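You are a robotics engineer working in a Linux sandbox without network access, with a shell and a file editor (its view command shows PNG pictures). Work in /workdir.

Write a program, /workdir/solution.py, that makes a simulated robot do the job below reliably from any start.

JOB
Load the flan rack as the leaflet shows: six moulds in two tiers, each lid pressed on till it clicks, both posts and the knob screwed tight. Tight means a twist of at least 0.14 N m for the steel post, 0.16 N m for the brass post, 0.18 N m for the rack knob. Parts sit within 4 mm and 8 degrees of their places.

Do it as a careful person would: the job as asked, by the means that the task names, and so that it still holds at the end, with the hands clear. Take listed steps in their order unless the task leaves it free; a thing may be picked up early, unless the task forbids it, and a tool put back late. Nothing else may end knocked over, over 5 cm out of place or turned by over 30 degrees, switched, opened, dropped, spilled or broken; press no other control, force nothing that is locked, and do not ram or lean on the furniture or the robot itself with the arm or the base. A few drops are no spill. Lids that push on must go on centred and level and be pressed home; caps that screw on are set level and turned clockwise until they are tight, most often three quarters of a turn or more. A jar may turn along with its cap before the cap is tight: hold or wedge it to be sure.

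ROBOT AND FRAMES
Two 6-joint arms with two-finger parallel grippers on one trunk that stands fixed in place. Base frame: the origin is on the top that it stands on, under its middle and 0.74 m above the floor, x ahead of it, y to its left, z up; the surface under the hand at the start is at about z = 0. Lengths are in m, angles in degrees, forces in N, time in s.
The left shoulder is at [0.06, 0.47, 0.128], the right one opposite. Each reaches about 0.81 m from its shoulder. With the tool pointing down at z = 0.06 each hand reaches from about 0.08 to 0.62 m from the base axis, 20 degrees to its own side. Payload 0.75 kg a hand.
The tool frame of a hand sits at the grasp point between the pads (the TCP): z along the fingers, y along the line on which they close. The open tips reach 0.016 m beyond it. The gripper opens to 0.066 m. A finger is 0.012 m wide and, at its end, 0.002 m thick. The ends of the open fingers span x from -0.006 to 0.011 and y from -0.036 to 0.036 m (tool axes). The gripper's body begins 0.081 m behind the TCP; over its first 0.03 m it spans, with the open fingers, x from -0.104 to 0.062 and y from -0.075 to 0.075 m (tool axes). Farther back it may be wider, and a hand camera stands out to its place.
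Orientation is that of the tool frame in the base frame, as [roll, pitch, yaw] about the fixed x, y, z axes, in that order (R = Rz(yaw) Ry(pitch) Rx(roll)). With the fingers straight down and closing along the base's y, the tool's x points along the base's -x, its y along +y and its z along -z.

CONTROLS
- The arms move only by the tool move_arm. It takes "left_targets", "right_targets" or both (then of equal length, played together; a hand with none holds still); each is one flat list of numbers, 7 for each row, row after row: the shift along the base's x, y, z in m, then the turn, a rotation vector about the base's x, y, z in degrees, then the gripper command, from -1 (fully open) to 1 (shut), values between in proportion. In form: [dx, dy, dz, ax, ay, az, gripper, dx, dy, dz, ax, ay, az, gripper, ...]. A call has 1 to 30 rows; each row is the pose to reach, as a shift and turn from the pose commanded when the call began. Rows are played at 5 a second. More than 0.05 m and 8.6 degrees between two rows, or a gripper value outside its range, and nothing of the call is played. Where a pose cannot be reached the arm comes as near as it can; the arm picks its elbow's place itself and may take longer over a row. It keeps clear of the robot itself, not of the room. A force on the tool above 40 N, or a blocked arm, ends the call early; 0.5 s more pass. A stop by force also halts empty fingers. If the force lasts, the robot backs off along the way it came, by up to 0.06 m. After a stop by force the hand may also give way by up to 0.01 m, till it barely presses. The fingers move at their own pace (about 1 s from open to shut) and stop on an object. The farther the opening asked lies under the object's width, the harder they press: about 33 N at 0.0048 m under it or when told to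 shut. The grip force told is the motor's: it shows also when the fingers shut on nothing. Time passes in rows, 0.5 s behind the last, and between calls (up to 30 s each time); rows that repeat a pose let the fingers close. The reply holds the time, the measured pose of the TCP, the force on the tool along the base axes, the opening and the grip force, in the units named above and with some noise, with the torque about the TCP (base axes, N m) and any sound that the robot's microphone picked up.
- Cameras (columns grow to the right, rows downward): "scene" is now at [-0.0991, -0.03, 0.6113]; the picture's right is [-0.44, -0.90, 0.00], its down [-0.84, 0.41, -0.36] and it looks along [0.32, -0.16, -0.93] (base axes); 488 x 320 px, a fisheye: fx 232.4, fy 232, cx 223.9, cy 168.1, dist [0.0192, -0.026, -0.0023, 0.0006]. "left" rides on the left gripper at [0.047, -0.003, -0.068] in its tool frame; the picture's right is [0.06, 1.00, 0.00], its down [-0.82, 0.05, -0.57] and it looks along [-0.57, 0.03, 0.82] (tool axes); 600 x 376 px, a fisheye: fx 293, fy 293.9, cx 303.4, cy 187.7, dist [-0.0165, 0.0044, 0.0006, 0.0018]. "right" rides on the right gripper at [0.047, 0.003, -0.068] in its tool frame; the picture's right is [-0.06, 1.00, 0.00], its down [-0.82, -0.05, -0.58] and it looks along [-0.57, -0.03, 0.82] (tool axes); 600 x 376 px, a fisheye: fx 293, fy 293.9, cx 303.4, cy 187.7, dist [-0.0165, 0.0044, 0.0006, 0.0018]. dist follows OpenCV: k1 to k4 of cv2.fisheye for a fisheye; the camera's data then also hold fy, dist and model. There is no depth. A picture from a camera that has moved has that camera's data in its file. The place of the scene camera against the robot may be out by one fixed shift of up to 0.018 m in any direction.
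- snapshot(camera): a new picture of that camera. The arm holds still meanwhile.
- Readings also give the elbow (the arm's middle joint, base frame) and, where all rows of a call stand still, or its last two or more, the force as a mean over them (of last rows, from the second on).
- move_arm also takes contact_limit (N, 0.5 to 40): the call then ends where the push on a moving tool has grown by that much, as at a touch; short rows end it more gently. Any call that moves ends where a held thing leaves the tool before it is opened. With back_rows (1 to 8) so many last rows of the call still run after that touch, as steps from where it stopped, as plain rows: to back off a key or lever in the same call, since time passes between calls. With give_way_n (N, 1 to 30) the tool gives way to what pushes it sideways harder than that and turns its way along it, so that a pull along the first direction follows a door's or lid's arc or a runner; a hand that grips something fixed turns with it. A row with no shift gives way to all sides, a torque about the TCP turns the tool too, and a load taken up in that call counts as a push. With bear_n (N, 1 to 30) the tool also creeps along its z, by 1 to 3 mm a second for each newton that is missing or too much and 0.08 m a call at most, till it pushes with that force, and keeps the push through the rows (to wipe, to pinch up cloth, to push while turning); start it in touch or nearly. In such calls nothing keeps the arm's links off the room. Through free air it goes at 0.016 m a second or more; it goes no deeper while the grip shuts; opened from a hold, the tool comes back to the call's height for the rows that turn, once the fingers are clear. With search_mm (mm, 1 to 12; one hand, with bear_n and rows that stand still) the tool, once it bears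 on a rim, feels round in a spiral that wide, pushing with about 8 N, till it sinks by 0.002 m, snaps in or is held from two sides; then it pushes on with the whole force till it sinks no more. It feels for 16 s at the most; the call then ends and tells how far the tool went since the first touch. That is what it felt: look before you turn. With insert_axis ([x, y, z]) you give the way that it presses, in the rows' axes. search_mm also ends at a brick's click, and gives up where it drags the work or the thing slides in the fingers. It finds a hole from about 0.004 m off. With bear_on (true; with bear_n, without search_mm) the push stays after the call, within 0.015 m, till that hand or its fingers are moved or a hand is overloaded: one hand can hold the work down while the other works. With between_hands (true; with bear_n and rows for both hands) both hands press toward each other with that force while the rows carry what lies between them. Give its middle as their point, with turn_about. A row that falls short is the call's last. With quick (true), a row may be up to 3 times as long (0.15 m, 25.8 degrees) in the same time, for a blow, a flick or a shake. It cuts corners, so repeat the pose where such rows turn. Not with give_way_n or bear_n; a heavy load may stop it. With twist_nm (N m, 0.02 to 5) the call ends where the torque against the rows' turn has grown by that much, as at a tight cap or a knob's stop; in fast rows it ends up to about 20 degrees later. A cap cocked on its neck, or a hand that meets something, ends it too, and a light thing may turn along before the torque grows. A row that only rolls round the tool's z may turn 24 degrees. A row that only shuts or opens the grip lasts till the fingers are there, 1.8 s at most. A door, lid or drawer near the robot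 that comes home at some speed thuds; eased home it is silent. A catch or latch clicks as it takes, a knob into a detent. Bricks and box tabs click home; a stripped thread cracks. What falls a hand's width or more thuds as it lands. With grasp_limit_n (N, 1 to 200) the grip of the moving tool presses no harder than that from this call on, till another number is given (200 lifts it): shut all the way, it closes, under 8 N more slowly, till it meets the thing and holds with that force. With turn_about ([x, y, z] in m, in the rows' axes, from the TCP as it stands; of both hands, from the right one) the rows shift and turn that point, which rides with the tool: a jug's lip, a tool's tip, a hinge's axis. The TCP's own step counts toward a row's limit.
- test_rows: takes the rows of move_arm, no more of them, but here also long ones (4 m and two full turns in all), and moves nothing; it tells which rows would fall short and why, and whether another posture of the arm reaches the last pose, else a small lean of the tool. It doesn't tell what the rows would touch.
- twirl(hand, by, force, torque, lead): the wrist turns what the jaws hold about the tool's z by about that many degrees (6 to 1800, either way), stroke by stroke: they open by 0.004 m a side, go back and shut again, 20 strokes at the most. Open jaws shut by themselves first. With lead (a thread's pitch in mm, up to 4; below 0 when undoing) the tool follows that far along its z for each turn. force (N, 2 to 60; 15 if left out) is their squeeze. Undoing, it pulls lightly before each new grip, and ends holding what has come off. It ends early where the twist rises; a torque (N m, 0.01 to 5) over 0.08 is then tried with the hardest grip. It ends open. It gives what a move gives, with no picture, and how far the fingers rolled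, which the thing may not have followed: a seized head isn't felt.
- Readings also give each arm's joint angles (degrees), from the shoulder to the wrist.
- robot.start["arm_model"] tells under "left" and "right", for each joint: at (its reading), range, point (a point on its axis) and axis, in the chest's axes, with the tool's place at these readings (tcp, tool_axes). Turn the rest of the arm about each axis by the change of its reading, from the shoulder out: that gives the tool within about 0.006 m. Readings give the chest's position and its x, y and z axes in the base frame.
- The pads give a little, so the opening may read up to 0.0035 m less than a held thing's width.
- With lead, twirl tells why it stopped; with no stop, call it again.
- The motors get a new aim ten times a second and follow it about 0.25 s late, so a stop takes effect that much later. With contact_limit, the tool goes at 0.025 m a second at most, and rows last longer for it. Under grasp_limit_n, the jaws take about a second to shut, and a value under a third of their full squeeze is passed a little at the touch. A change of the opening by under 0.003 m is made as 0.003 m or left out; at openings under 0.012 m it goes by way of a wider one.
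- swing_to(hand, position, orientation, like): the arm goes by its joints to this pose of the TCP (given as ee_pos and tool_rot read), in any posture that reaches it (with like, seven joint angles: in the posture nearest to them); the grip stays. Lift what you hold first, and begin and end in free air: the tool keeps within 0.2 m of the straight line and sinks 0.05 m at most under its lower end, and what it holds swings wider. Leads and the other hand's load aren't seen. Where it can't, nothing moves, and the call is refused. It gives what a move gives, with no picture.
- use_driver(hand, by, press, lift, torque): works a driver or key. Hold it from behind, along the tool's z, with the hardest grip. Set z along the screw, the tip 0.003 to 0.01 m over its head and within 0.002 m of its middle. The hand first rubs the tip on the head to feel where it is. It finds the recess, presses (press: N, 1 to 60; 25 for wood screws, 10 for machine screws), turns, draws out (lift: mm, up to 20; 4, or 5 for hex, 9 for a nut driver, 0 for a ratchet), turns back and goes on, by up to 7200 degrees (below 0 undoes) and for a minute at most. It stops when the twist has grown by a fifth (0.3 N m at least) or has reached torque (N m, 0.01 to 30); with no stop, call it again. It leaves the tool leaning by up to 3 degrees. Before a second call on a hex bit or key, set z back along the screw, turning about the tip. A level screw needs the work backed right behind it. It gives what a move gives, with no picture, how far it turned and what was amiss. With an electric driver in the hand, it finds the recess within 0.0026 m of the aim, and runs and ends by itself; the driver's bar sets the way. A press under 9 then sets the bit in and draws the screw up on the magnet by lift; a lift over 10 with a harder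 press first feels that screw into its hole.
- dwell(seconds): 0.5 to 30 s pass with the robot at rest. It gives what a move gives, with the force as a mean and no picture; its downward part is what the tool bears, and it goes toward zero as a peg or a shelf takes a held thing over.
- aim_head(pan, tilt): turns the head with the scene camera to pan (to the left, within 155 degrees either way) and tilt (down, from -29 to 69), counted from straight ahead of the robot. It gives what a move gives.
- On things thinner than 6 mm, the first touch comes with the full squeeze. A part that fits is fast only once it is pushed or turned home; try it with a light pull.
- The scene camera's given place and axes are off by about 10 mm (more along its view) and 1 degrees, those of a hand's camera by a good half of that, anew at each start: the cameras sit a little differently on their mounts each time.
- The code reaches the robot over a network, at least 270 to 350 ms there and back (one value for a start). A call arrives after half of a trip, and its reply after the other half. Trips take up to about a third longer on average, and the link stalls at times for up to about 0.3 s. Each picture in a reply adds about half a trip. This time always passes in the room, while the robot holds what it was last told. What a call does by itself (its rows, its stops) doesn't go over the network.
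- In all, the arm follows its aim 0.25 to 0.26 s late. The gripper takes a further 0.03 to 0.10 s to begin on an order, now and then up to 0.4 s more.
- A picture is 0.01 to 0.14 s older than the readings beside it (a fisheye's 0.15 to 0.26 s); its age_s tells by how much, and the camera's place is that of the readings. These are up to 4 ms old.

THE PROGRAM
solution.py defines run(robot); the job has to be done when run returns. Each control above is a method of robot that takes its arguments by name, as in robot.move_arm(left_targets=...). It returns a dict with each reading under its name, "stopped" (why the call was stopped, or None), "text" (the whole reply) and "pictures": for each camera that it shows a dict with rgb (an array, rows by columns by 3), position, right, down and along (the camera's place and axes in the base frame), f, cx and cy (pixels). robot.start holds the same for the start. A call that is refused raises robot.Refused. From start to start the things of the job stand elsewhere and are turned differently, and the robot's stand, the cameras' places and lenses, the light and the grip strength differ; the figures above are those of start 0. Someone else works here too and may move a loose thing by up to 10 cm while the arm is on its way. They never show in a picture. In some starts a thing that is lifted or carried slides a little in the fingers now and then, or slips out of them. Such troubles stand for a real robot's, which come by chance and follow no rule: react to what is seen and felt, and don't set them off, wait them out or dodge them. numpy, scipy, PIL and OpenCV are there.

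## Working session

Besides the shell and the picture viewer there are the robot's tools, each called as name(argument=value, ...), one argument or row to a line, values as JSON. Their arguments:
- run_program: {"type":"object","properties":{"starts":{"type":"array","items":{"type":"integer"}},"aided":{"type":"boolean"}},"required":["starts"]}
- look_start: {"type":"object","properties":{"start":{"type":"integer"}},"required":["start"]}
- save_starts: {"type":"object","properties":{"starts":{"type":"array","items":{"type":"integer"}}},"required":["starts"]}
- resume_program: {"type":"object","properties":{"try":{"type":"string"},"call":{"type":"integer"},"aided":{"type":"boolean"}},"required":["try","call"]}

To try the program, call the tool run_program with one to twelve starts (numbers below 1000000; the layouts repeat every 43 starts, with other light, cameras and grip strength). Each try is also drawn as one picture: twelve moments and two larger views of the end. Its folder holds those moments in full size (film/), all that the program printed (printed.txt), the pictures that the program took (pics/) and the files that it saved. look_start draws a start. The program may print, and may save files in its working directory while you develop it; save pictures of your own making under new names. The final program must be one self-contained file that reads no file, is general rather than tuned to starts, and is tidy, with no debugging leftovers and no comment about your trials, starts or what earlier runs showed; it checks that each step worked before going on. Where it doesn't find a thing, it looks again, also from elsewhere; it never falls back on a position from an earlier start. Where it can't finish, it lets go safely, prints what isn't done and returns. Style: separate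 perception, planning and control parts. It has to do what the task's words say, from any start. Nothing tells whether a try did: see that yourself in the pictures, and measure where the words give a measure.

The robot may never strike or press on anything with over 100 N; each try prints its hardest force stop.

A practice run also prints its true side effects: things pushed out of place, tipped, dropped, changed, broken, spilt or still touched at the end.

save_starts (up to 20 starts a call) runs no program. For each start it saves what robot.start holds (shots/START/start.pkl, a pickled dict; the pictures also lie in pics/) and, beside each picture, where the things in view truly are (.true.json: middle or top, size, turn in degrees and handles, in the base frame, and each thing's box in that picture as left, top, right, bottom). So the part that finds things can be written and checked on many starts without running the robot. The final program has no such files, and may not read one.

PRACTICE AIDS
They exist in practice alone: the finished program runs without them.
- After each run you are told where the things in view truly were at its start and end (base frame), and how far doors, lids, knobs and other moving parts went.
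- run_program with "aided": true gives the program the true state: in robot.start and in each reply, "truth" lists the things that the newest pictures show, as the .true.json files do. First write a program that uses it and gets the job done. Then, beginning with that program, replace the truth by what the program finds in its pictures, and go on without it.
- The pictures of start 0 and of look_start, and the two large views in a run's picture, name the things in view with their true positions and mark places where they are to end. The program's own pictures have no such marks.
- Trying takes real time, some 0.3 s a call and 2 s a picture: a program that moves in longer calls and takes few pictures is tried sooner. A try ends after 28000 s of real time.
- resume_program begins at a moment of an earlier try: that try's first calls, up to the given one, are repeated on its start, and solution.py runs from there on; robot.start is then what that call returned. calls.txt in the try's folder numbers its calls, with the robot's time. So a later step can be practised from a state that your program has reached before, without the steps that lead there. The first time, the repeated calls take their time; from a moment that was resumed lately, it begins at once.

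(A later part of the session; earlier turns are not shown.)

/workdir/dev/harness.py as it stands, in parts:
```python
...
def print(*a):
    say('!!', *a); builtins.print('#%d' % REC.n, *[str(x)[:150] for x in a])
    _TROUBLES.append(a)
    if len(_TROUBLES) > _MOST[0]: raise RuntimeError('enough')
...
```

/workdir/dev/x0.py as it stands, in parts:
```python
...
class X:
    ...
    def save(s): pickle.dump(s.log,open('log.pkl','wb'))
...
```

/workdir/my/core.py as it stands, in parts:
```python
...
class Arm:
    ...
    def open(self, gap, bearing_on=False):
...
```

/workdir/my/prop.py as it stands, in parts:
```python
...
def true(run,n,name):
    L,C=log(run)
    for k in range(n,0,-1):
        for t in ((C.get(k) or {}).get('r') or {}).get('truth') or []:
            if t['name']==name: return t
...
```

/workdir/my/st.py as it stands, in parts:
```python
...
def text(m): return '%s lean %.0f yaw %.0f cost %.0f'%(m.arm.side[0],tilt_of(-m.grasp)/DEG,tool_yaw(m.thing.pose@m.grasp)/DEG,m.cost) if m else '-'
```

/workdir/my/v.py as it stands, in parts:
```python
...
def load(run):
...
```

```bash
cd /workdir; cat src/e_plan.py; sed -n 300,335p src/g_job.py
```

```text
# ======================================================================================
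# Planning
# ======================================================================================
# Obstacles are upright cylinders, one to a row: x, y, radius, top, and how much they count.
# A Move is the way in which one arm takes a thing to a target: grasp is the tool's pose in the
# thing's frame, and turn is by how much the thing ends turned against the target's frame.
Move = namedtuple('Move', 'cost arm thing grasp turn')
COMFORT = 13 * MM
HOVER = 14 * MM
STAGING_COST = 45
TRUNK = np.array([[0, 0, TRUNK_RADIUS, 0.185, 1]])


def part_obstacles(things):
    return np.reshape([[x, y, radius, z + radius * np.sin(tilt_of(frame)), 1]
                       for frame, radius, low, high in solids_of(things)
                       for x, y, z in apply(frame, np.linspace(high * UP, low * UP, 5 if lies(frame) else 1))], (-1, 5))


def ground_obstacles(ground):
    """Foreign things are of unknown height: they are taken to rise steeply from their outline."""
    depth, places = depth_in(ground.foreign)[::8, ::8], TABLE.points[::8, ::8]
    keep = (depth > 6 * MM) & (depth < 0.16) & (flat_distance(places.T, (0, 0)).T > TRUNK_RADIUS + 40 * MM)
    rows = np.ones(keep.sum())
    return np.vstack([TRUNK, np.c_[places[keep][:, :2], 9 * MM * rows, np.maximum(1.75 * depth[keep], 0.11), 0.1 * rows]])


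def hand_points(gap):
    """Points round the wrist, and on the underside of the fingers, the gripper's body, its outrigger and its camera."""
    points = [40 * MM * heading(np.arange(8) * 45 * DEG) - height * UP for height in (0.13, 0.17, 0.21)]
    for side in (1, -1):
        front, back, outer_back, outer_front = finger_corners(gap, side, np.arange(0, 97, 8) * MM)
        points += [front, back, *np.linspace(outer_back, outer_front, 4)]
    for first, last, half, z in ((-40, 40, 75, -81), (-110, -50, 35, -95), (34, 64, 17, -62)):
        xs, ys = np.linspace(first, last, (last - first) // 14 + 2), np.linspace(-half, half, half // 7 + 2)
        points.append(np.array(list(product(xs, ys, [z]))) * MM)
    return np.vstack(points)


def load_points(kind, hold):
    return apply(hold, np.vstack([radius * heading(np.arange(0, 2 * np.pi, 12 * MM / max(radius, 15 * MM))) + end * UP
                                  for radius, *ends in kind.solids for end in ends]))


def spacings(tools, points, obstacles, margin):
    """For each pose, point and nearby obstacle: how far beside and how far above it the point is."""
    at = (points @ tools[:, :3, :3].transpose(0, 2, 1) + tools[:, None, :3, 3]).astype(np.float32)
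    away = np.linalg.norm(tools[:, None, :2, 3] - obstacles[:, :2], axis=2).min(0) - obstacles[:, 2]
    widest = np.linalg.norm(at[..., :2] - tools[:, None, :2, 3], axis=2).max()
    near = obstacles[(away < widest + margin) & (obstacles[:, 3] + margin > at[..., 2].min())].astype(np.float32)
    beside = np.hypot(at[..., 0, None] - near[:, 0], at[..., 1, None] - near[:, 1]) - near[:, 2]
    return beside, at[..., 2, None] - near[:, 3], near[:, 4]


def lift_needed(tools, points, obstacles, margin):
    beside, above, _ = spacings(tools, points, obstacles, margin + 5 * MM)
    return np.where(beside < margin, margin + 5 * MM - above, 0).max((1, 2), initial=0)


def pose_costs(kin, tools, points, obstacles, rise):
    """How awkward it is to work at each pose: crowded, stretched or twisted; infinite if out of reach or blocked."""
    spare = kin.longest - np.maximum(kin.stretch(tools), kin.stretch(pose(rise * UP) @ tools))
    rolls = np.abs([kin.roll(tool) for tool in tools])
    wrists = (tools @ kin.wrist)[:, :2] - kin.shoulder[:2]
    nearest = np.clip(-wrists @ kin.shoulder[:2] / (wrists ** 2).sum(1), 0, 1)[:, None] * wrists + kin.shoulder[:2]
    usable = (spare > 2 * MM) & (rolls < 150 * DEG) & (np.linalg.norm(nearest, axis=1) > TRUNK_RADIUS + 50 * MM)
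    strains = np.maximum(np.abs(kin.bends(tools) - 68 * DEG) - 36 * DEG, 0)
    costs = 0.1 * (np.maximum(22 * MM - spare, 0) / MM) ** 2 + (rolls / (30 * DEG)) ** 2 + (strains / (2 * DEG)) ** 2
    usable &= strains < 16 * DEG
    costs[~usable] = np.inf
    if usable.any():
        beside, above, weights = spacings(tools[usable], points, obstacles, COMFORT)
        room = np.maximum(beside, above).min(1)
        blocked = (room[:, weights == 1] < -2 * MM).any(1)
        costs[usable] += np.where(blocked, np.inf, (np.maximum(COMFORT - room, 0) / MM) ** 2 @ weights)
    return costs


def shunning_costs(tools, failed):
    """What it costs that each pose is much like some that have failed; infinite if it is like many."""
    failed = np.reshape(failed, (-1, 4, 4))
    near = np.linalg.norm(tools[:, None, :3, 3] - failed[:, :3, 3], axis=2) < 20 * MM
    alike = np.einsum('aij,bij->ab', tools[:, :3, :3], failed[:, :3, :3]) > 1 + 2 * np.cos(25 * DEG)
    count = (near & alike).sum(1)
    return np.where(count < 5, 200 * count, np.inf)


def grasp_of(kind, yaw, lean):
    """The tool's pose in the part's frame. What is to be screwed is taken on the wrist's axis."""
    rotation, tip = tool_rotation(yaw, lean), TIP * [not kind.twist, 1, 1]
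    return pose((kind.tips + 6 * MM * abs(np.sin(lean))) * UP - rotation @ tip, rotation)


def plan_lying(arm, thing, target, obstacles):
    """Take a lying thing. To stand it up, the hand leans one way when it takes it and the other way at the end."""
    kind, moves = thing.kind, []
    points, pads = hand_points(kind.opening), TIP - 0.22 * kind.width * UP
    if lies(target):
        turns, leans = [0], product((0, np.pi), (0, 14, -14))
    else:
        turns, leans = np.arange(36) * 10 * DEG, ((0, -32), (np.pi, 40))
    for (yaw, lean), aside in product(leans, (0, 16, -16)):
        rotation = tool_rotation(yaw + aside * DEG, kind.prone * np.cos(yaw) + lean * DEG)
        grasp = pose((kind.tips + 7 * MM) * UP - rotation @ pads, rotation)
        take, puts = (thing.pose @ grasp)[None], np.array([turned(target, turn) @ grasp for turn in turns])
        costs = (pose_costs(arm.kin, take, points, obstacles, kind.tips + 22 * MM)
                 + shunning_costs(take, arm.shunned) + abs(lean) / 4 + 3 * abs(aside))
        if np.isfinite(costs[0]):
            costs = costs + pose_costs(arm.kin, puts, points, obstacles, kind.clear)
            moves.append(Move(costs.min(), arm, thing, grasp, turns[costs.argmin()]))
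    return cheapest(move for move in moves if np.isfinite(move.cost))


def plan_turning(arm, thing, spot, obstacles):
    """Ways to lay a lying thing on the spot so that it points another way; the cost includes standing it up then."""
    for frame in fallen_poses(thing.kind, spot[:3, 3])[::9]:
        second = plan_lying(arm, Thing(thing.kind, frame), spot, obstacles)
        first = second and plan_lying(arm, thing, frame, obstacles)
        if first:
            yield first._replace(cost=first.cost + second.cost + STAGING_COST), frame


def plan_move(arm, thing, target, obstacles, into_seat):
    """The least awkward way for this arm to take the thing to the target; None if there is none.

    The shelf's hub has 24 flats. Taken by two corners, it would turn in the fingers.
    """
    if lies(thing.pose):
        return plan_lying(arm, thing, target, obstacles)
    kind = thing.kind
    yaws = (np.arange(7.5, 360, 15) if kind is SHELF else np.arange(0, 360, 10)) * DEG
    points, alike = hand_points(kind.opening), max(round(kind.period / (yaws[1] - yaws[0])), 1)
    rise = max(kind.clear, kind.entry + 6 * MM if into_seat else 0)
    most = 0 if into_seat and kind.twist else kind.lean
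    best = None
    for lean in sorted(span(most, 4 * DEG), key=abs):
        extra = abs(lean) / DEG * (3 if lean > 0 else 4)
        if lean < -16.1 * DEG or (best and extra >= best.cost):
            continue
        grasps = np.array([grasp_of(kind, yaw, lean) for yaw in yaws])
        take, put = (pose_costs(arm.kin, frame @ grasps, points, obstacles, height).reshape(-1, alike)
                     for frame, height in ((thing.pose, kind.clear + 15 * MM), (target, rise)))
        take += shunning_costs(thing.pose @ grasps, arm.shunned).reshape(-1, alike)
        costs = take.min(0) + put.min(0) + extra
        k = costs.argmin()
        if costs[k] < (best.cost if best else np.inf):
            taken, laid = take[:, k].argmin() * alike + k, put[:, k].argmin() * alike + k
            best = Move(costs[k], arm, thing, grasps[taken], yaws[laid] - yaws[taken])
    return best


def plan_laying(arm, spots, obstacles):
    """Where the arm can put down what it holds: at the thing's home, else upright on a spot, else on its side."""
    thing, kind, points = arm.held, arm.held.kind, hand_points(arm.held.kind.opening)
    standing = [turned(spot, turn) for spot in spots for turn in np.arange(36) * 10 * DEG]
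    lying = [frame for spot in spots if kind.prone for frame in fallen_poses(kind, spot[:3, 3])[::3]]
    for places in filter(None, ([thing.home], standing, lying)):
        tools = np.array(places) @ inverse(arm.hold)
        costs = pose_costs(arm.kin, tools, points, obstacles, 14 * MM)
        costs[(points @ tools[:, 2, :3].T + tools[:, 2, 3]).min(0) < -4 * MM] = np.inf
        if np.isfinite(costs.min()):
            return places[costs.argmin()]
    return thing.home


def cheapest(moves):
    return min(filter(None, moves), key=lambda move: move.cost, default=None)


def free_spots(ground, things, size, centres, within):
    """Some roomy places on the bare table for a part of this radius, within this distance of all the centres if may be."""
    inside = depth_in(ground.wood & (TABLE.points[..., 0] > 0))
    room = inside + 20 * MM
    for x, y, radius, top, _ in np.vstack([TRUNK, part_obstacles(things)]):
        room = np.minimum(room, TABLE.distances((x, y)) - radius - min(top, 0.15) / 4)
    too_far = np.max([np.maximum(TABLE.distances(centre) - within, 0) for centre in centres], axis=0)
    usable = (inside > size + 8 * MM) & (room > size + 5 * MM)
    return [upright(spot) for spot in peaks(usable * (1 + np.minimum(room, 0.075) - too_far), TABLE, 30 * MM, 6, 0)]


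def viewpoint(kin, thing, tool, obstacles):
    """A pose from which the camera sees the thing well, turned like the given one if it can be."""
    kind, azimuth = thing.kind, kin.azimuth(thing.position)
    ahead = TIP + [-0.25 * kind.radius, 0, max(35 * MM, 1.25 * kind.radius)]
    for rotation in [tool[:3, :3]] + [tool_rotation(azimuth, lean * DEG) for lean in range(0, 50, 8)]:
        view = pose(thing.extent[1] - rotation @ ahead, rotation)
        view = raised(view, lift_needed(view[None], hand_points(FULL_GAP), obstacles, 6 * MM)[0])
        if kin.stretch(view) < kin.longest - 3 * MM and abs(kin.roll(view)) < 160 * DEG:
            return view
    raise Trouble('there is no place from which to see the %s' % kind.name)


def between(kin, start, end, pace, bulge=0.0, split=1):
    """Poses one row apart from start to end, easing off at the end; split divides each row.

    The hand turns the way round that the wrist allows; bulge bends the way to the left.
    """
    turn = kin.roll(end) - kin.roll(start) + wrap(kin.azimuth(end @ kin.wrist) - kin.azimuth(start @ kin.wrist))
    shift = end[:3, 3] - start[:3, 3]
    rest = rotvec(rot(-turn * UP) @ end[:3, :3] @ start[:3, :3].T)
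    side = np.cross(UP, shift) / (np.hypot(*shift[:2]) + 1e-9)
    count = int(np.ceil(max(np.hypot(np.linalg.norm(shift), np.pi * bulge) / pace,
                            np.hypot(turn / 6.5, np.linalg.norm(rest) / 5) / DEG, 1e-3)))
    parts = np.r_[np.arange(count), [count - 0.4, count - 0.1] if count > 1 else [], count] / count
    parts = np.interp(np.arange((len(parts) - 1) * split + 1) / split, np.arange(len(parts)), parts)
    return np.array([pose(start[:3, 3] + part * shift + bulge * np.sin(np.pi * part) * side,
                          rot(part * turn * UP) @ rot(part * rest) @ start[:3, :3]) for part in parts])


def route(kin, start, goal, points, obstacles, pace=28 * MM):
    """Poses that lead up, over or round the obstacles as low as may be, and down to the goal."""
    bulges = (0, 0.05, -0.05, 0.1, -0.1, 0.15, -0.15) if flat_distance(start[:3, 3], goal[:3, 3]) > 0.06 else (0,)
    longest = max(kin.longest, kin.stretch(start) + 3 * MM)
    for margin in (15 * MM, 9 * MM, 4 * MM, MM):
        best, best_cost = None, np.inf
        for bulge in bulges:
            if 2 * abs(bulge) > best_cost:
                break
            fine = between(kin, start, goal, pace, bulge, split=3)
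            lifts = lift_needed(fine, points, obstacles, margin)
            tools, rows = fine[::3], np.arange(len(fine[::3]))
            needs = tools[:, 2, 3] + maximum_filter1d(lifts, 5)[::3]
            heights = (needs - pace * np.abs(rows[:, None] - rows)).max(1)
            heights = np.minimum(np.maximum.accumulate(heights), np.maximum.accumulate(heights[::-1])[::-1])
            cost = 2 * abs(bulge) + 4 * (heights.max() - tools[:, 2, 3].max())
            tools[:, 2, 3] = heights
            if cost < best_cost and kin.stretch(tools).max() < longest:
                best, best_cost = [kin.drawn_in(tool) for tool in tools], cost
        if best is not None:
            return [*between(kin, start, best[0], pace)[1:], *best[1:], *between(kin, best[-1], goal, pace)[1:]]
    raise Trouble('there is no way past the things on the table')


def waypoints(start, goal):
    """A hand that is to turn first comes near upright, and leans far over only once it has arrived."""
    if np.linalg.norm(step_between(start, goal)[3:]) < 20 * DEG:
        return [goal]
    return [pose(tool[:3, 3], tool_rotation(tool_yaw(tool), -0.35 * np.arcsin(tool[2, 0])))
            for tool in (start, goal) if tilt_of(-tool) > 36 * DEG] + [goal]


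def overview_poses(kin, variant):
    """Poses from which a hand's camera sees its half of the table; each variant has others."""
    side = np.sign(kin.shoulder[1])
    ahead, outward, turn = [(0, 0, 0), (0.025, 0.02, -8), (-0.01, -0.02, 8)][variant % 3]
    return [pose([x + ahead, side * (y + outward), 0.25], tool_rotation(side * (yaw + turn) * DEG, lean * DEG))
            for x, y, yaw, lean in ((0.33, 0.4, 0, 0), (0.42, 0.3, 0, 8), (0.35, 0.1, 0, 10), (0.25, 0.09, 0, 0),
                                    (0.28, 0.25, 0, 0), (0.17, 0.17, 0, -8), (0.13, 0.23, -165, -4),
                                    (0.11, 0.31, 0, -12), (0.2, 0.42, 0, 0))]


def calibration_poses(kin, place):
    rotations = [tool_rotation(kin.azimuth(place) + yaw * DEG, lean * DEG)
                 for yaw, lean in ((0, 8), (70, 0), (0, -10), (-70, 0), (0, 20))]
    return [pose(place + BASE_TOP * UP - rotation @ [-25 * MM, 0, 0.13], rotation) for rotation in rotations]


def views_round(kin, place, obstacles):
    """Those of the calibration poses over a place that the arm can take up, raised clear of the obstacles."""
    tools, points = np.array([kin.drawn_in(tool, 20 * MM) for tool in calibration_poses(kin, place)]), hand_points(FULL_GAP)
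    tools[:, 2, 3] += lift_needed(tools, points, obstacles, 10 * MM)
    return tools[np.isfinite(pose_costs(kin, tools, points, obstacles, 0))]


def park_pose(kin):
    return pose([0.22, 0.37 * np.sign(kin.shoulder[1]), 0.24], tool_rotation(0))
        arm.move(tool, 10 * MM)
        arm.centre(tool)
        if np.linalg.norm(step_between(arm.tool, tool)[:3]) > 5 * MM:
            raise Trouble('the fingers do not get round the %s' % kind.name)
        arm.hold = inverse(arm.tool) @ thing.pose
        arm.hold[1, 3] -= apply(arm.hold, kind.tips * UP)[1]
        arm.shut(kind.squeeze)
        if not arm.grips(kind):
            raise Trouble('the fingers have not got the %s' % kind.name)
        arm.shunned.pop()

    def take(self, move):
        """Pick up the thing that the hand has come near to."""
        arm, thing, kind = move.arm, move.thing, move.thing.kind
        arm.aim_fingers(kind.opening)
        self.travel(arm, raised(thing.pose @ move.grasp, thing.clear))
        if kind not in POSTS or not lies(thing.pose):
            self.refind(arm, thing, 0)
        self.grasp(arm, thing, move.grasp)
        arm.held = thing
        if lies(thing.pose):
            arm.lift(kind.tips + 22 * MM)
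        else:
            height = (28 if self.rack.bears(thing) else 22) * MM + kind.radius * np.sin(tilt_of(thing.pose))
            arm.lift(height, thing.pose[:3, 2])

    def hover(self, arm, tool, height):
        """Go over a pose of the tool, by some way more than the height if the arm reaches there."""
        poses = [raised(tool, height + extra) for extra in (HOVER, 10 * MM, 6 * MM)]
        self.travel(arm, next((p for p in poses if arm.kin.stretch(p) < arm.kin.longest - MM), poses[-1]))

    def release(self, arm, thing):
        """Open the fingers and raise them straight up till they are clear of the thing."""
        arm.open(thing.kind.opening)
        rise = thing.extent[1, 2] + 8 * MM - apply(arm.tool, TIP)[2]
        if rise > 0:
```

```bash
cd /workdir; cat src/f_arm.py
```

```text
# ======================================================================================
# Control: one arm
# ======================================================================================
SHOULDER, ELBOW, WRIST_ROLL = np.eye(6)[[1, 2, 5]]


class Arm:
    """Moves one arm, allowing for its joints' friction and sag and for errors in its readings.

    q is what the joints read and aim what their motors were told. A joint comes to rest short
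    of its aim by its friction, its sag and a remainder, the bias, which is learnt on the way;
    lead is that part of the aim which makes up for friction.
    hold is the pose of the held thing in the tool's frame; shunned lists grasps that have failed.
    """

    FRICTION = np.array([0.27, 0.66, 0.5, 0.15, 0.17, 0.4]) * DEG
    SAG = np.array([0, 2.3, 2.1, 0, 0, 0]) * DEG
    STIFFNESS = np.array([43, 265, 227, 10, 37, 10])
    ROLL_RANGE = 162 * DEG
    SNUG = 0.07

    def __init__(self, robot, side):
        self.robot, self.side = robot, side
        self.kin = Kinematics(robot.start['arm_model'][side], np.array(robot.start['chest position']))
        self.offsets, self.grip = np.zeros(6), -1.0
        self.held = self.hold = None
        self.sounds, self.idle_twists, self.shunned = [], [], []
        self.read(robot.start)
        self.mount = inverse(self.tool) @ Picture(robot.start['pictures'][side]).pose
        self.guess_aim()

    def read(self, reply):
        def value(name):
            return np.array(reply[self.side + '_' + name], float)
        seed = value('joint angles')[Kinematics.JOINTS] * DEG
        turn = Rotation.from_euler('xyz', value('tool_rot'), degrees=True).as_matrix()
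        exact = self.kin.solve(pose(value('ee_pos'), turn), seed)
        self.q = seed if exact is None or np.abs(exact - seed).max() > 0.3 * DEG else exact
        self.gap, self.squeeze = float(value('finger_gap')), float(value('grip_force'))
        self.twist = -value('wrist_torque') @ turn[:, 2]
        if reply.get('heard'):
            self.sounds.append(str(reply['heard']))

    @property
    def tool(self):
        return self.kin.forward(self.q + self.offsets)

    def points(self):
        """Points on the hand and on what it holds, in the tool's frame."""
        hand = hand_points(max(self.gap, FULL_GAP * (1 - self.grip) / 2))
        return np.vstack([hand, load_points(self.held.kind, self.hold)]) if self.held else hand

    def pin(self, picture):
        """Give one of this arm's pictures its camera's pose by the present calibration."""
        tool = self.kin.forward(picture.joints + self.offsets)
        picture.pose = tool @ self.mount
        hide_fingers(picture, tool, picture.gap)
        return picture

    def look(self):
        data = self.robot.snapshot(camera=self.side)['pictures'][self.side]
        return self.pin(Picture(data, self.side, self.q, self.gap))

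    def sag(self, q):
        return -self.kin.chain(q)[1][2] * self.SAG

    def lag(self):
        return self.aim + self.sag(self.q) - self.q

    def guess_aim(self):
        """After a call that moved the motors' aim by itself, take it to lie where the arm rests."""
        self.aim, self.bias, self.lead, self.aim_known = self.q - self.sag(self.q), np.zeros(6), np.zeros(6), False

    def relax(self):
        """Aim the motors at where the arm is, so that it presses on nothing."""
        self.lead = np.zeros(6)
        if self.aim_known:
            self.play([self.q - self.sag(self.q) + self.bias])
        else:
            self.swing(self.q)

    def draw_in(self):
        """Bend the elbow, in case that the arm is stretched out straight."""
        self.swing(self.posture(self.kin.drawn_in(self.tool, 20 * MM), self.q))

    def swing(self, q):
        """Go by the joints to a posture near by. Afterwards the motors' aim is known."""
        aim = q - self.sag(q)
        target = self.kin.forward(aim)
        angles = Rotation.from_matrix(target[:3, :3]).as_euler('xyz', degrees=True)
        try:
            self.read(self.robot.swing_to(hand=self.side, position=target[:3, 3].tolist(),
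                                          orientation=angles.tolist(), like=np.insert(aim / DEG, 2, 0).tolist()))
        except self.robot.Refused:
            return
        self.aim, self.bias, self.aim_known = aim, np.zeros(6), True

    def send(self, steps, aim, **options):
        """Play rows of shifts and turns that end at this aim."""
        rows = np.array([[*step[:3], *step[3:] / DEG, self.grip] for step in steps])
        try:
            reply = self.robot.move_arm(**{self.side + '_targets': rows.ravel().tolist()}, **options)
        except self.robot.Refused as refusal:
            raise Trouble('a move of the %s arm was refused: %s' % (self.side, refusal))
        self.read(reply)
        self.aim = aim
        if reply['stopped'] or 'out of reach' in reply['text']:
            self.guess_aim()
        if reply['stopped']:
            raise Trouble('the %s arm was stopped: %s' % (self.side, reply['stopped']))

    def play(self, aims, **options):
        start = self.kin.forward(self.aim)
        self.send([step_between(start, self.kin.forward(aim)) for aim in aims], aims[-1], **options)

    def posture(self, tool, seed):
        """The joint readings, near the seed, that give this pose. A joint at its end may stay a little short."""
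        q = self.kin.solve(tool, seed + self.offsets + ELBOW * max(2 * self.kin.STRAIGHTEST - seed[2], 0))
        if q is not None and q[2] > 0.6 * self.kin.STRAIGHTEST:
            allowed = np.clip(q - self.offsets, self.kin.low + 4 * DEG, self.kin.high - 4 * DEG)
            if np.abs(q - self.offsets - allowed).max() < 10 * DEG:
                return allowed
        raise Trouble('the %s arm cannot reach there' % self.side)

    def track(self, postures):
        """Lead each joint through the postures, its aim running ahead by what friction takes.

        A joint that is to stand still keeps its aim, less that lead.
        """
        level, last, aims = self.aim - self.lead + self.sag(self.q), self.q, []
        self.lead = np.zeros(6)
        for q in postures:
            moves = np.abs(q - last) > 0.02 * DEG
            self.lead = np.where(moves, np.sign(q - last) * self.FRICTION, self.lead)
            last, level = np.where(moves, q, last), np.where(moves, q + self.bias, level)
            aims.append(level - self.sag(last) + self.lead)
        self.play(aims)

    def bound_bias(self):
        """The bias, as far as it agrees with where the free arm has come to rest."""
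        return np.clip(self.bias, self.lag() - self.FRICTION, self.lag() + self.FRICTION)

    def follow(self, tools, touching=False):
        """Go through poses that are one row apart. Only a way through free air tells the bias."""
        postures = [self.q]
        for tool in tools:
            postures.append(self.posture(tool, postures[-1]))
        for first in range(1, len(postures), 29):
            start, stretch = self.q, postures[first:first + 29]
            self.track(stretch + stretch[-1:])
            if not touching:
                last_step = stretch[-1] - ([start] * 4 + stretch)[-4]
                sure = (np.abs(last_step) > 0.25 * DEG) & (np.abs(self.q - start) > 0.15 * DEG)
                self.bias = np.where(sure, self.lag() - np.sign(last_step) * self.FRICTION, self.bound_bias())

    def move(self, target, pace=30 * MM, touching=False):
        self.follow(between(self.kin, self.tool, target, pace)[1:], touching)

    def lift(self, height, way=UP, pace=10 * MM):
        """Raise the tool along this way, drawing it in toward the shoulder where the arm's reach ends."""
        tools = between(self.kin, self.tool, pose(height * way) @ self.tool, pace)[1:]
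        self.follow([self.kin.drawn_in(tool) for tool in tools])

    def slopes(self, point):
        """How a point that rides with the tool moves with each joint."""
        tool, jacobian = self.kin.chain(self.q + self.offsets)
        return jacobian[:3] + np.cross(jacobian[3:].T, tool[:3, :3] @ point).T

    def wrist_bends(self, point, shift, way):
        """The turns of the wrist's two bending joints that shift a point of the tool so, except along this way."""
        return np.r_[0, 0, 0, np.linalg.solve(np.c_[self.slopes(point)[:, 3:5], way], shift)[:2], 0]

    def settle(self, target, point=TIP, way=UP, tolerance=0.5 * MM):
        """Bring a point of the tool onto the line that leads this way to its place in the target pose.

        Only the wrist bends for it, since the large joints go by jerks of some millimetres.
        """
        for _ in range(6):
            turns = self.wrist_bends(point, apply(target, point) - apply(self.tool, point), way)
            turns *= np.abs(turns) * np.linalg.norm(self.slopes(point), axis=0) > tolerance
            if not turns.any():
                break
            self.track([self.q + np.clip(turns, -DEG, DEG)] * 2)
            self.bias = self.bound_bias()

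    def centre(self, target):
        """Bring the fingers, which are near this pose, closely to it, unless something holds them off."""
        miss, rise = step_between(self.tool, target), 0.0
        if np.linalg.norm(miss[:3]) > 3.5 * MM or np.linalg.norm(miss[3:5]) > DEG:
            self.move(target, 5 * MM)
        self.settle(target)
        for _ in range(3):
            earlier, rise = rise, apply(target, TIP)[2] - apply(self.tool, TIP)[2]
            if abs(rise) < 3.5 * MM or abs(rise - earlier) < MM:
                break
            self.dip(TIP, rise, 3 * MM)
            self.settle(target)

    def dip_way(self, point):
        """How a point of the tool moves in a dip, for each unit of height."""
        return self.slopes(point)[:, 1] / self.slopes(point)[2, 1]

    def give(self, point, force):
        """How far the shoulder lets a point of the tool yield to this force from below."""
        return force * self.slopes(point)[2, 1] ** 2 / self.STIFFNESS[1]

    def dip(self, point, rise, short):
        """Raise or lower a point of the tool by the shoulder alone. The other joints stick, so it keeps its line.

        It may end short by so much, where it meets something; if it stops sooner, it is aimed farther.
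        """
        slope = self.slopes(point)[2, 1]
        goal = self.q[1] + rise / slope
        for _ in range(3):
            turn, count = SHOULDER * (goal - self.q[1]), int(abs(rise) / (3 * MM)) + 1
            self.track([self.q + turn * min(k + 1, count) / count for k in range(count + 1)])
            if (goal - self.q[1]) * slope * np.sign(rise) < short:
                return
            self.bias = self.bias + SHOULDER * np.clip(goal - self.q[1], -0.4 * DEG, 0.4 * DEG)

    def before_dip(self, target, point, rise):
        """The pose from which a dip by rise leads to the target."""
        q = self.posture(target, self.q) + self.offsets
        return self.kin.forward(q + SHOULDER * rise / self.slopes(point)[2, 1])

    def press(self, force):
        """Come down on what lies just under the finger tips, and bear on it for a moment with about this force.

        Each joint is aimed on by as much as its share of the force bends it, so that nothing is pushed sideways.
        """
        slopes = self.slopes(TIP)[2]
        rest = np.where(SHOULDER, self.q - self.sag(self.q) + self.bias, self.aim - self.lead)
        touch = rest - SHOULDER * (np.sign(slopes[1]) * self.FRICTION + 3 * MM / slopes[1])
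        self.lead = np.zeros(6)
        self.play([touch - share * force * slopes / self.STIFFNESS
                   for share in (0, 0, 0.25, 0.5, 0.75, 1, 1, 1, 1, 0.66, 0.33, 0)] + [rest] * 2)

    def roll_left(self, way):
        """How far the wrist can still roll clockwise (way 1) or back (way -1), seen from above."""
        return self.ROLL_RANGE - way * self.kin.spin * self.aim[5]

    def roll(self, angle):
        count = max(int(np.ceil(abs(angle) / (20 * DEG))), 1)
        axis = self.kin.forward(self.aim)[:3, 2]
        self.send([np.r_[0, 0, 0, axis * angle * k / count] for k in range(1, count + 1)],
                  self.aim + WRIST_ROLL * self.kin.spin * angle)

    def swivel(self, point, angle):
        """Roll clockwise about a point of the tool. The wrist bends to keep it in place; the large joints bear on."""
        place, postures = apply(self.tool, point), [self.q]
        for _ in range(int(angle / (6 * DEG))):
            q = postures[-1] + WRIST_ROLL * self.kin.spin * 6 * DEG
            postures.append(q + self.wrist_bends(point, place - apply(self.kin.forward(q + self.offsets), point), UP))
        self.lead[:3] = 0
        self.track(postures + postures[-1:])

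    def wind(self, goal, snug):
        """Roll clockwise, by small steps once the thing is snug, till its twist has reached the goal.

        It also ends where the fingers slip or the wrist runs out. Gives the twist that the thing has borne, over and
        above the wrist's own friction: the mean of the two highest readings, since the load eases off after each step.
        """
        twists, borne, gap = [], 0.0, self.gap
        while borne < goal and len(twists) < 9 and abs(self.gap - gap) < MM and self.roll_left(1) > 2 * DEG:
            self.roll(min((3 if snug or twists else 20) * DEG, self.roll_left(1)))
            twists.append(self.twist - np.mean(self.idle_twists))
            if np.mean(twists) < self.SNUG:
                self.idle_twists.append(self.twist)
                twists = []
            borne = sum(sorted(twists)[-2:]) / 2
        return borne

    def clicked(self):
        return any('snap' in sound or 'click' in sound for sound in self.sounds)

    def aim_fingers(self, gap):
        """The fingers go to this gap in the course of the next move."""
        self.grip = 1 - 2 * gap / FULL_GAP

    def open(self, gap, bearing_on=False):
        if not bearing_on:
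            self.relax()
        self.aim_fingers(gap)
        self.held = None
        for _ in range(3):
            self.play([self.aim] * 2)
            if self.gap > gap - 4 * MM:
                return
        raise Trouble('the %s hand does not open' % self.side)

    def shut(self, squeeze):
        self.relax()
        self.aim_fingers(0)
        for _ in range(3):
            self.play([self.aim] * 3, grasp_limit_n=squeeze)
            if self.squeeze > 0.6 * min(squeeze, 30):
                return

    def grips(self, kind):
        return self.grip > 0.99 and kind.width - 5 * MM < self.gap < kind.width + 4 * MM
```

```bash
cd /workdir; cat > my/mont.py <<'E'
import sys
from PIL import Image, ImageDraw
d=sys.argv[1]; out=sys.argv[2]; names=sys.argv[3:]
ims=[Image.open(f'{d}/{n}.png').convert('RGB') for n in names]
W=max(i.width for i in ims);H=max(i.height for i in ims)
c=2 if len(ims)<=4 else 3
M=Image.new('RGB',(W*c,H*((len(ims)+c-1)//c)))
for k,(i,n) in enumerate(zip(ims,names)):
    ImageDraw.Draw(i).text((3,3),n,fill=(255,255,0)); M.paste(i,(W*(k%c),H*(k//c)))
M.save(out)
E
python my/mont.py runs/044_start39/pics /tmp/m1.png 1018_right 1043_right 1045_right 1054_left 1056_left 1073_right 1076_right 1078_right 1187_right
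```

```text
(no output)
```

View /tmp/m1.png

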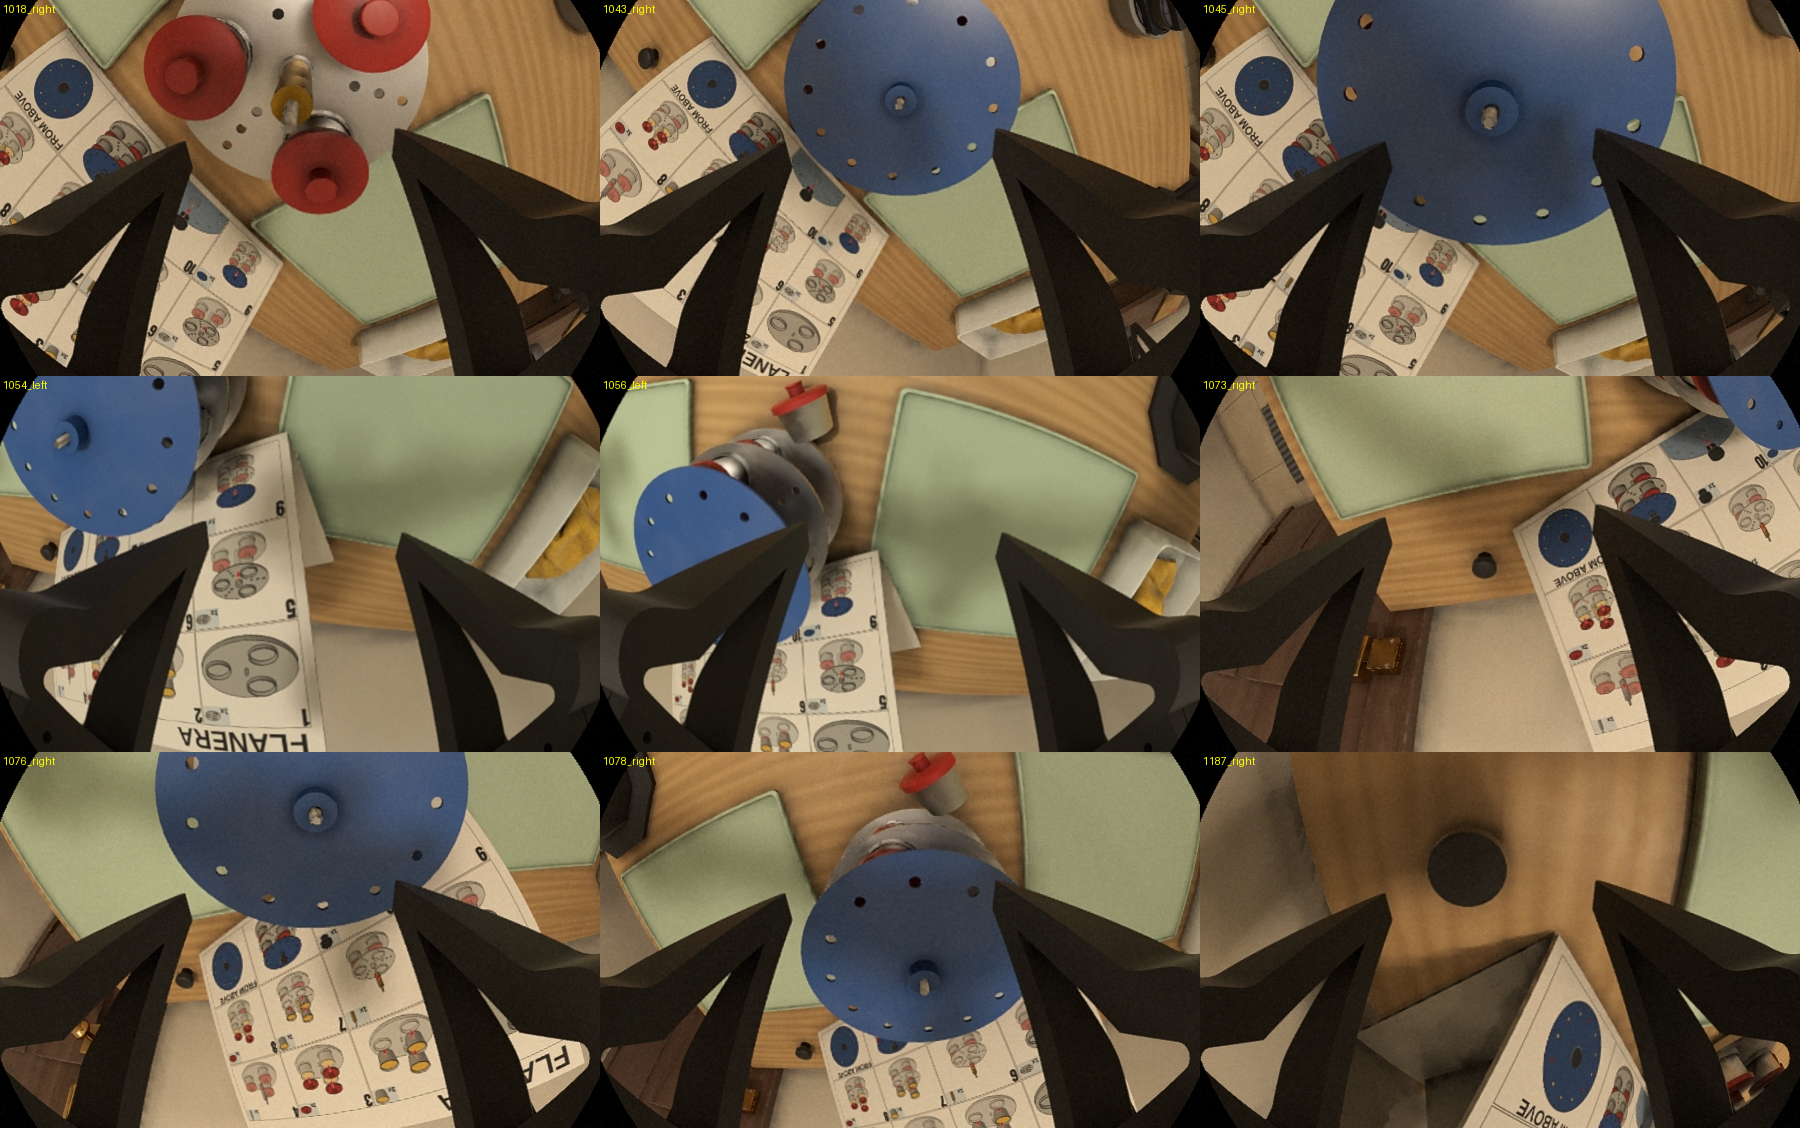

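save_starts(
  starts=[39],
)

```text
shots/39: start.pkl, pics/000_scene.true.json, pics/000_right.true.json, pics/000_left.true.json
```

```bash
cd /workdir; python - <<'E'
import json
j=json.load(open('shots/39/pics/000_scene.true.json'))
for t in (j if isinstance(j,list) else j.get('things',j)):
    print(t)
E
grep -n "class Ground" -A75 src/d_search.py; ls shots | tr '\n' ' '; ls my dev
```

```text
{'name': 'flan rack base', 'centre': [0.338, -0.075, 0.013], 'size': [0.18, 0.18, 0.026], 'yaw': -79.0, 'tilt': 0, 'foot_top_z': [0.0, 0.026], 'box': [190, 163, 247, 211]}
{'name': 'flan mould', 'centre': [0.247, 0.352, 0.027], 'size': [0.054, 0.054, 0.042], 'yaw': 136.0, 'tilt': 0, 'foot_top_z': [0.006, 0.048], 'box': [76, 213, 97, 234]}
{'name': 'flan mould', 'centre': [0.236, 0.238, 0.027], 'size': [0.054, 0.054, 0.042], 'yaw': 103.0, 'tilt': 0, 'foot_top_z': [0.006, 0.048], 'box': [108, 213, 129, 234]}
{'name': 'flan mould', 'centre': [0.122, 0.258, 0.021], 'size': [0.054, 0.054, 0.042], 'yaw': 29.0, 'tilt': 0, 'foot_top_z': [0.0, 0.042], 'box': [99, 249, 123, 273]}
{'name': 'flan mould', 'centre': [0.298, 0.1, 0.027], 'size': [0.054, 0.054, 0.042], 'yaw': -90.0, 'tilt': 0, 'foot_top_z': [0.006, 0.048], 'box': [153, 190, 172, 211]}
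{'name': 'flan mould', 'centre': [0.384, 0.1, 0.027], 'size': [0.054, 0.054, 0.042], 'yaw': -90.0, 'tilt': 0, 'foot_top_z': [0.006, 0.048], 'box': [153, 168, 171, 187]}
{'name': 'flan mould', 'centre': [0.468, 0.1, 0.027], 'size': [0.054, 0.054, 0.042], 'yaw': -90.0, 'tilt': 0, 'foot_top_z': [0.006, 0.048], 'box': [154, 149, 170, 167]}
{'name': 'rack shelf', 'centre': [0.406, 0.282, 0.013], 'size': [0.18, 0.18, 0.014], 'yaw': -90.0, 'tilt': 0, 'foot_top_z': [0.006, 0.02], 'box': [91, 163, 138, 208]}
{'name': 'rack cover', 'centre': [0.406, -0.422, 0.013], 'size': [0.18, 0.18, 0.014], 'yaw': -90.0, 'tilt': 0, 'foot_top_z': [0.006, 0.02], 'box': [285, 138, 332, 176]}
{'name': 'mould lid', 'centre': [0.233, -0.48, 0.017], 'size': [0.06, 0.06, 0.021], 'yaw': -90.0, 'tilt': 0, 'foot_top_z': [0.006, 0.027], 'box': [335, 183, 351, 201]}
{'name': 'mould lid', 'centre': [0.233, -0.39, 0.017], 'size': [0.06, 0.06, 0.021], 'yaw': -90.0, 'tilt': 0, 'foot_top_z': [0.006, 0.027], 'box': [312, 189, 330, 205]}
{'name': 'mould lid', 'centre': [0.12, -0.31, 0.011], 'size': [0.06, 0.06, 0.021], 'yaw': 141.0, 'tilt': 0, 'foot_top_z': [0.0, 0.021], 'box': [300, 224, 321, 245]}
{'name': 'mould lid', 'centre': [0.298, -0.24, 0.017], 'size': [0.06, 0.06, 0.021], 'yaw': -90.0, 'tilt': 0, 'foot_top_z': [0.006, 0.027], 'box': [263, 180, 282, 197]}
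{'name': 'mould lid', 'centre': [0.384, -0.24, 0.017], 'size': [0.06, 0.06, 0.021], 'yaw': -90.0, 'tilt': 0, 'foot_top_z': [0.006, 0.027], 'box': [256, 160, 273, 175]}
{'name': 'mould lid', 'centre': [0.468, -0.24, 0.017], 'size': [0.06, 0.06, 0.021], 'yaw': -90.0, 'tilt': 0, 'foot_top_z': [0.006, 0.027], 'box': [250, 142, 267, 156]}
{'name': 'steel post', 'centre': [0.312, 0.168, 0.052], 'size': [0.019, 0.019, 0.092], 'yaw': -90.0, 'tilt': 0, 'foot_top_z': [0.006, 0.098], 'box': [134, 187, 146, 206]}
517:class Ground:
518-    """What covers the table: bare wood, trays, or something foreign that has to be kept clear of."""
519-
520-    def __init__(self, pictures, things):
521-        seen_by, floor_by, tray_by = np.zeros((3,) + TABLE.shape)
522-        for camera in {picture.camera for picture in pictures}:
523-            views = [(*TABLE.view(picture, 'yellow', 3 * MM), TABLE.view(picture, 'red', 3 * MM)[0])
524-                     for picture in pictures if picture.camera == camera]
525-            colours = np.vstack([np.c_[yellow[seen], red[seen]] for yellow, seen, red in views])
526-            wood = np.median(colours[(colours[:, 0] > 0.38) & (colours[:, 1] > 0.14)], axis=0)
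527-            for yellow, seen, red in views:
528-                floor = seen & (cv2.blur(yellow, (3, 3)) > wood[0] - 0.2)
529-                seen_by += seen
530-                floor_by += floor
531-                tray_by += floor & (cv2.blur(red, (3, 3)) < wood[1] - 0.17)
532-        floor = floor_by > 0.4 * seen_by
533-        tray = floor & (tray_by > 0.5 * floor_by)
534-        covered = [TABLE.distances(thing.position) < thing.kind.radius + 10 * MM for thing in things]
535-        labels = cv2.connectedComponents(grown(np.any([floor] + covered, axis=0), -6 * MM).astype(np.uint8))[1]
536-        self.table = grown(grown(labels == 1 + np.bincount(labels.ravel())[1:].argmax(), 31 * MM), -25 * MM)
537-        self.tray = grown(grown(tray, -4 * MM), 4 * MM) & self.table
538-        self.wood = floor & self.table & ~tray
539-        self.foreign = grown(grown((seen_by > 0) & ~self.table, -10 * MM), 10 * MM)
540-
541-    def level(self, place, radius):
542-        """The height of what a part stands on, judged by what lies around it."""
543-        around = np.abs(TABLE.distances(place) - radius - 15 * MM) < 5 * MM
544-        return TRAY_FLOOR if self.tray[around].sum() > self.wood[around].sum() else 0.0
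545-
546-
547-def take_stock(pictures, known, shoulders, missed):
548-    """Find the ground, and roughly where those loose parts are that are not yet known.
549-
550-    missed lists things that a closer look has not borne out; their places count less.
551-    """
552-    hide_things(pictures, known)
553-    free = TABLE.distances((0, 0)) > TRUNK_RADIUS + 20 * MM
554-    for shoulder in shoulders:
555-        free &= TABLE.distances(shoulder) > MOUNT_RADIUS
556-    found, ground = [], None
557-    for kind, look in [(kind, LOOKS[kind]) for kind in STOCK] + SECOND_LOOKS:
558-        if kind.twist and ground is None:
559-            ground = Ground(pictures, known + found)
560-            free &= grown(ground.table, -12 * MM)
561-        count = STOCK[kind] - sum(thing.kind is kind for thing in known + found)
562-        if not count:
563-            continue
564-        weights = free * 0.75 ** sum(TABLE.distances(thing.extent[0]) < 35 * MM for thing in missed if thing.kind is kind)
565-        if look is LYING_POST:
566-            fit = search_lying_post(pictures, kind, TABLE, weights)
567-            things = [Thing(kind, fit.pose)] if fit.support > look.least else []
568-        else:
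569-            things = [Thing(kind, upright(place + TRAY_FLOOR / 2 * UP)) for place in peaks(
570-                likeness(pictures, look, TABLE) * weights, TABLE, 1.8 * kind.radius, count, look.least)]
571-        for thing in things if kind.period else ():
572-            fit = best_sighting(pictures, thing.position, partial(sight_plate, kind=kind, near=thing.position))
573-            thing.pose = turned(thing.pose, yaw_of(fit.pose))
574-        hide_things(pictures, things)
575-        found += things
576-    for thing in found:
577-        if not lies(thing.pose):
578-            thing.pose[2, 3] = ground.level(thing.position, thing.kind.radius)
579-    return ground, found
580-
581-
582-# ======================================================================================
583-# Perception: the errors in the arms' readings
584-# ======================================================================================
585-def solve_calibration(kin, mount, sightings, height):
586-    """Joint offsets and camera mount that make several sightings of one plate agree.
587-
588-    A sighting is the joints' readings and the camera's pose in the plate's frame. Also gives
589-    the plate's pose.
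590-    """
591-    first = kin.forward(sightings[0][0]) @ mount @ inverse(sightings[0][1])
592-    plate = upright([*first[:2, 3], height], yaw_of(first))
0 1 10 11 12 13 14 15 16 17 18 19 2 3 39 4 5 6 7 8 9 dev:
drop2.py
drop3.py
drop4.py
drop_test.py
e1.py
e2.py
e3.py
e4.py
e5.py
e_fine.py
exp_more.py
exp_twist.py
harness.py
kin.py
load_test.py
press_test.py
press_test2.py
tmp_parts.py
vis.py
x0.py

my:
a.png
a.txt
aims.py
b.png
b.txt
b1.py
b2.py
b3.py
b4.py
b5.py
b6.py
b7.py
b8.py
b9.py
bar.py
bar2.py
bar3.py
basefit.py
bench.py
bend.py
build.sh
c1.txt
c2.txt
cal.py
calib.py
camp.sh
cog.py
core.py
core_old.py
cover.py
cp.py
dims.py
dims2.py
dips.py
dipt.py
draw.py
drops.py
dry.py
dry_clear.py
edit1.py
elb.py
entries.py
err.py
errfit.py
ev.py
fallen.py
falses.py
fb.py
fine.py
fing.py
fits.py
fr.py
fric.py
fric2.py
fscore.py
glare.py
insp.py
j.py
knobdims.py
knobside.py
kp.py
lag.py
lids.py
looks.py
ly.py
lying_index.py
map39.py
mc_right.py
mk.sh
mkpress.py
mont.png
mont.py
mounts.pkl
mounts.py
mv.py
near.py
noise.py
o1.txt
o2.txt
plates.py
plates2.py
poses.pkl
postdims.py
postdims2.py
pr.py
presses.py
prev.py
probe.py
prop.py
prop2.py
prop3.py
raw.py
rel.py
replay.py
rest.py
right.py
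right2.py
s0.png
s1.png
s2.py
s3.py
s4.py
s5.py
s6.py
s7.py
sa.txt
sc.py
scores.py
shelf.py
show.py
simwind.py
snaps.py
snaps2.py
spots.py
src_010
src_011
src_013
src_017
src_018
src_020
src_022
src_025
src_029
src_old
st.py
startposes.py
steel.py
stiff.py
stock.pkl
stock.py
stock2.py
stock_test.py
stood.py
stray.py
sub.py
surv.py
sv.py
t.sh
t1.py
t2.py
t3.py
t4.py
t5.py
t6.py
t7.py
t8.py
tight.py
tr.py
trunk.py
turnchk.py
tw.py
v.py
views_test.py
yawlog.py
yaws.py
z.py
```

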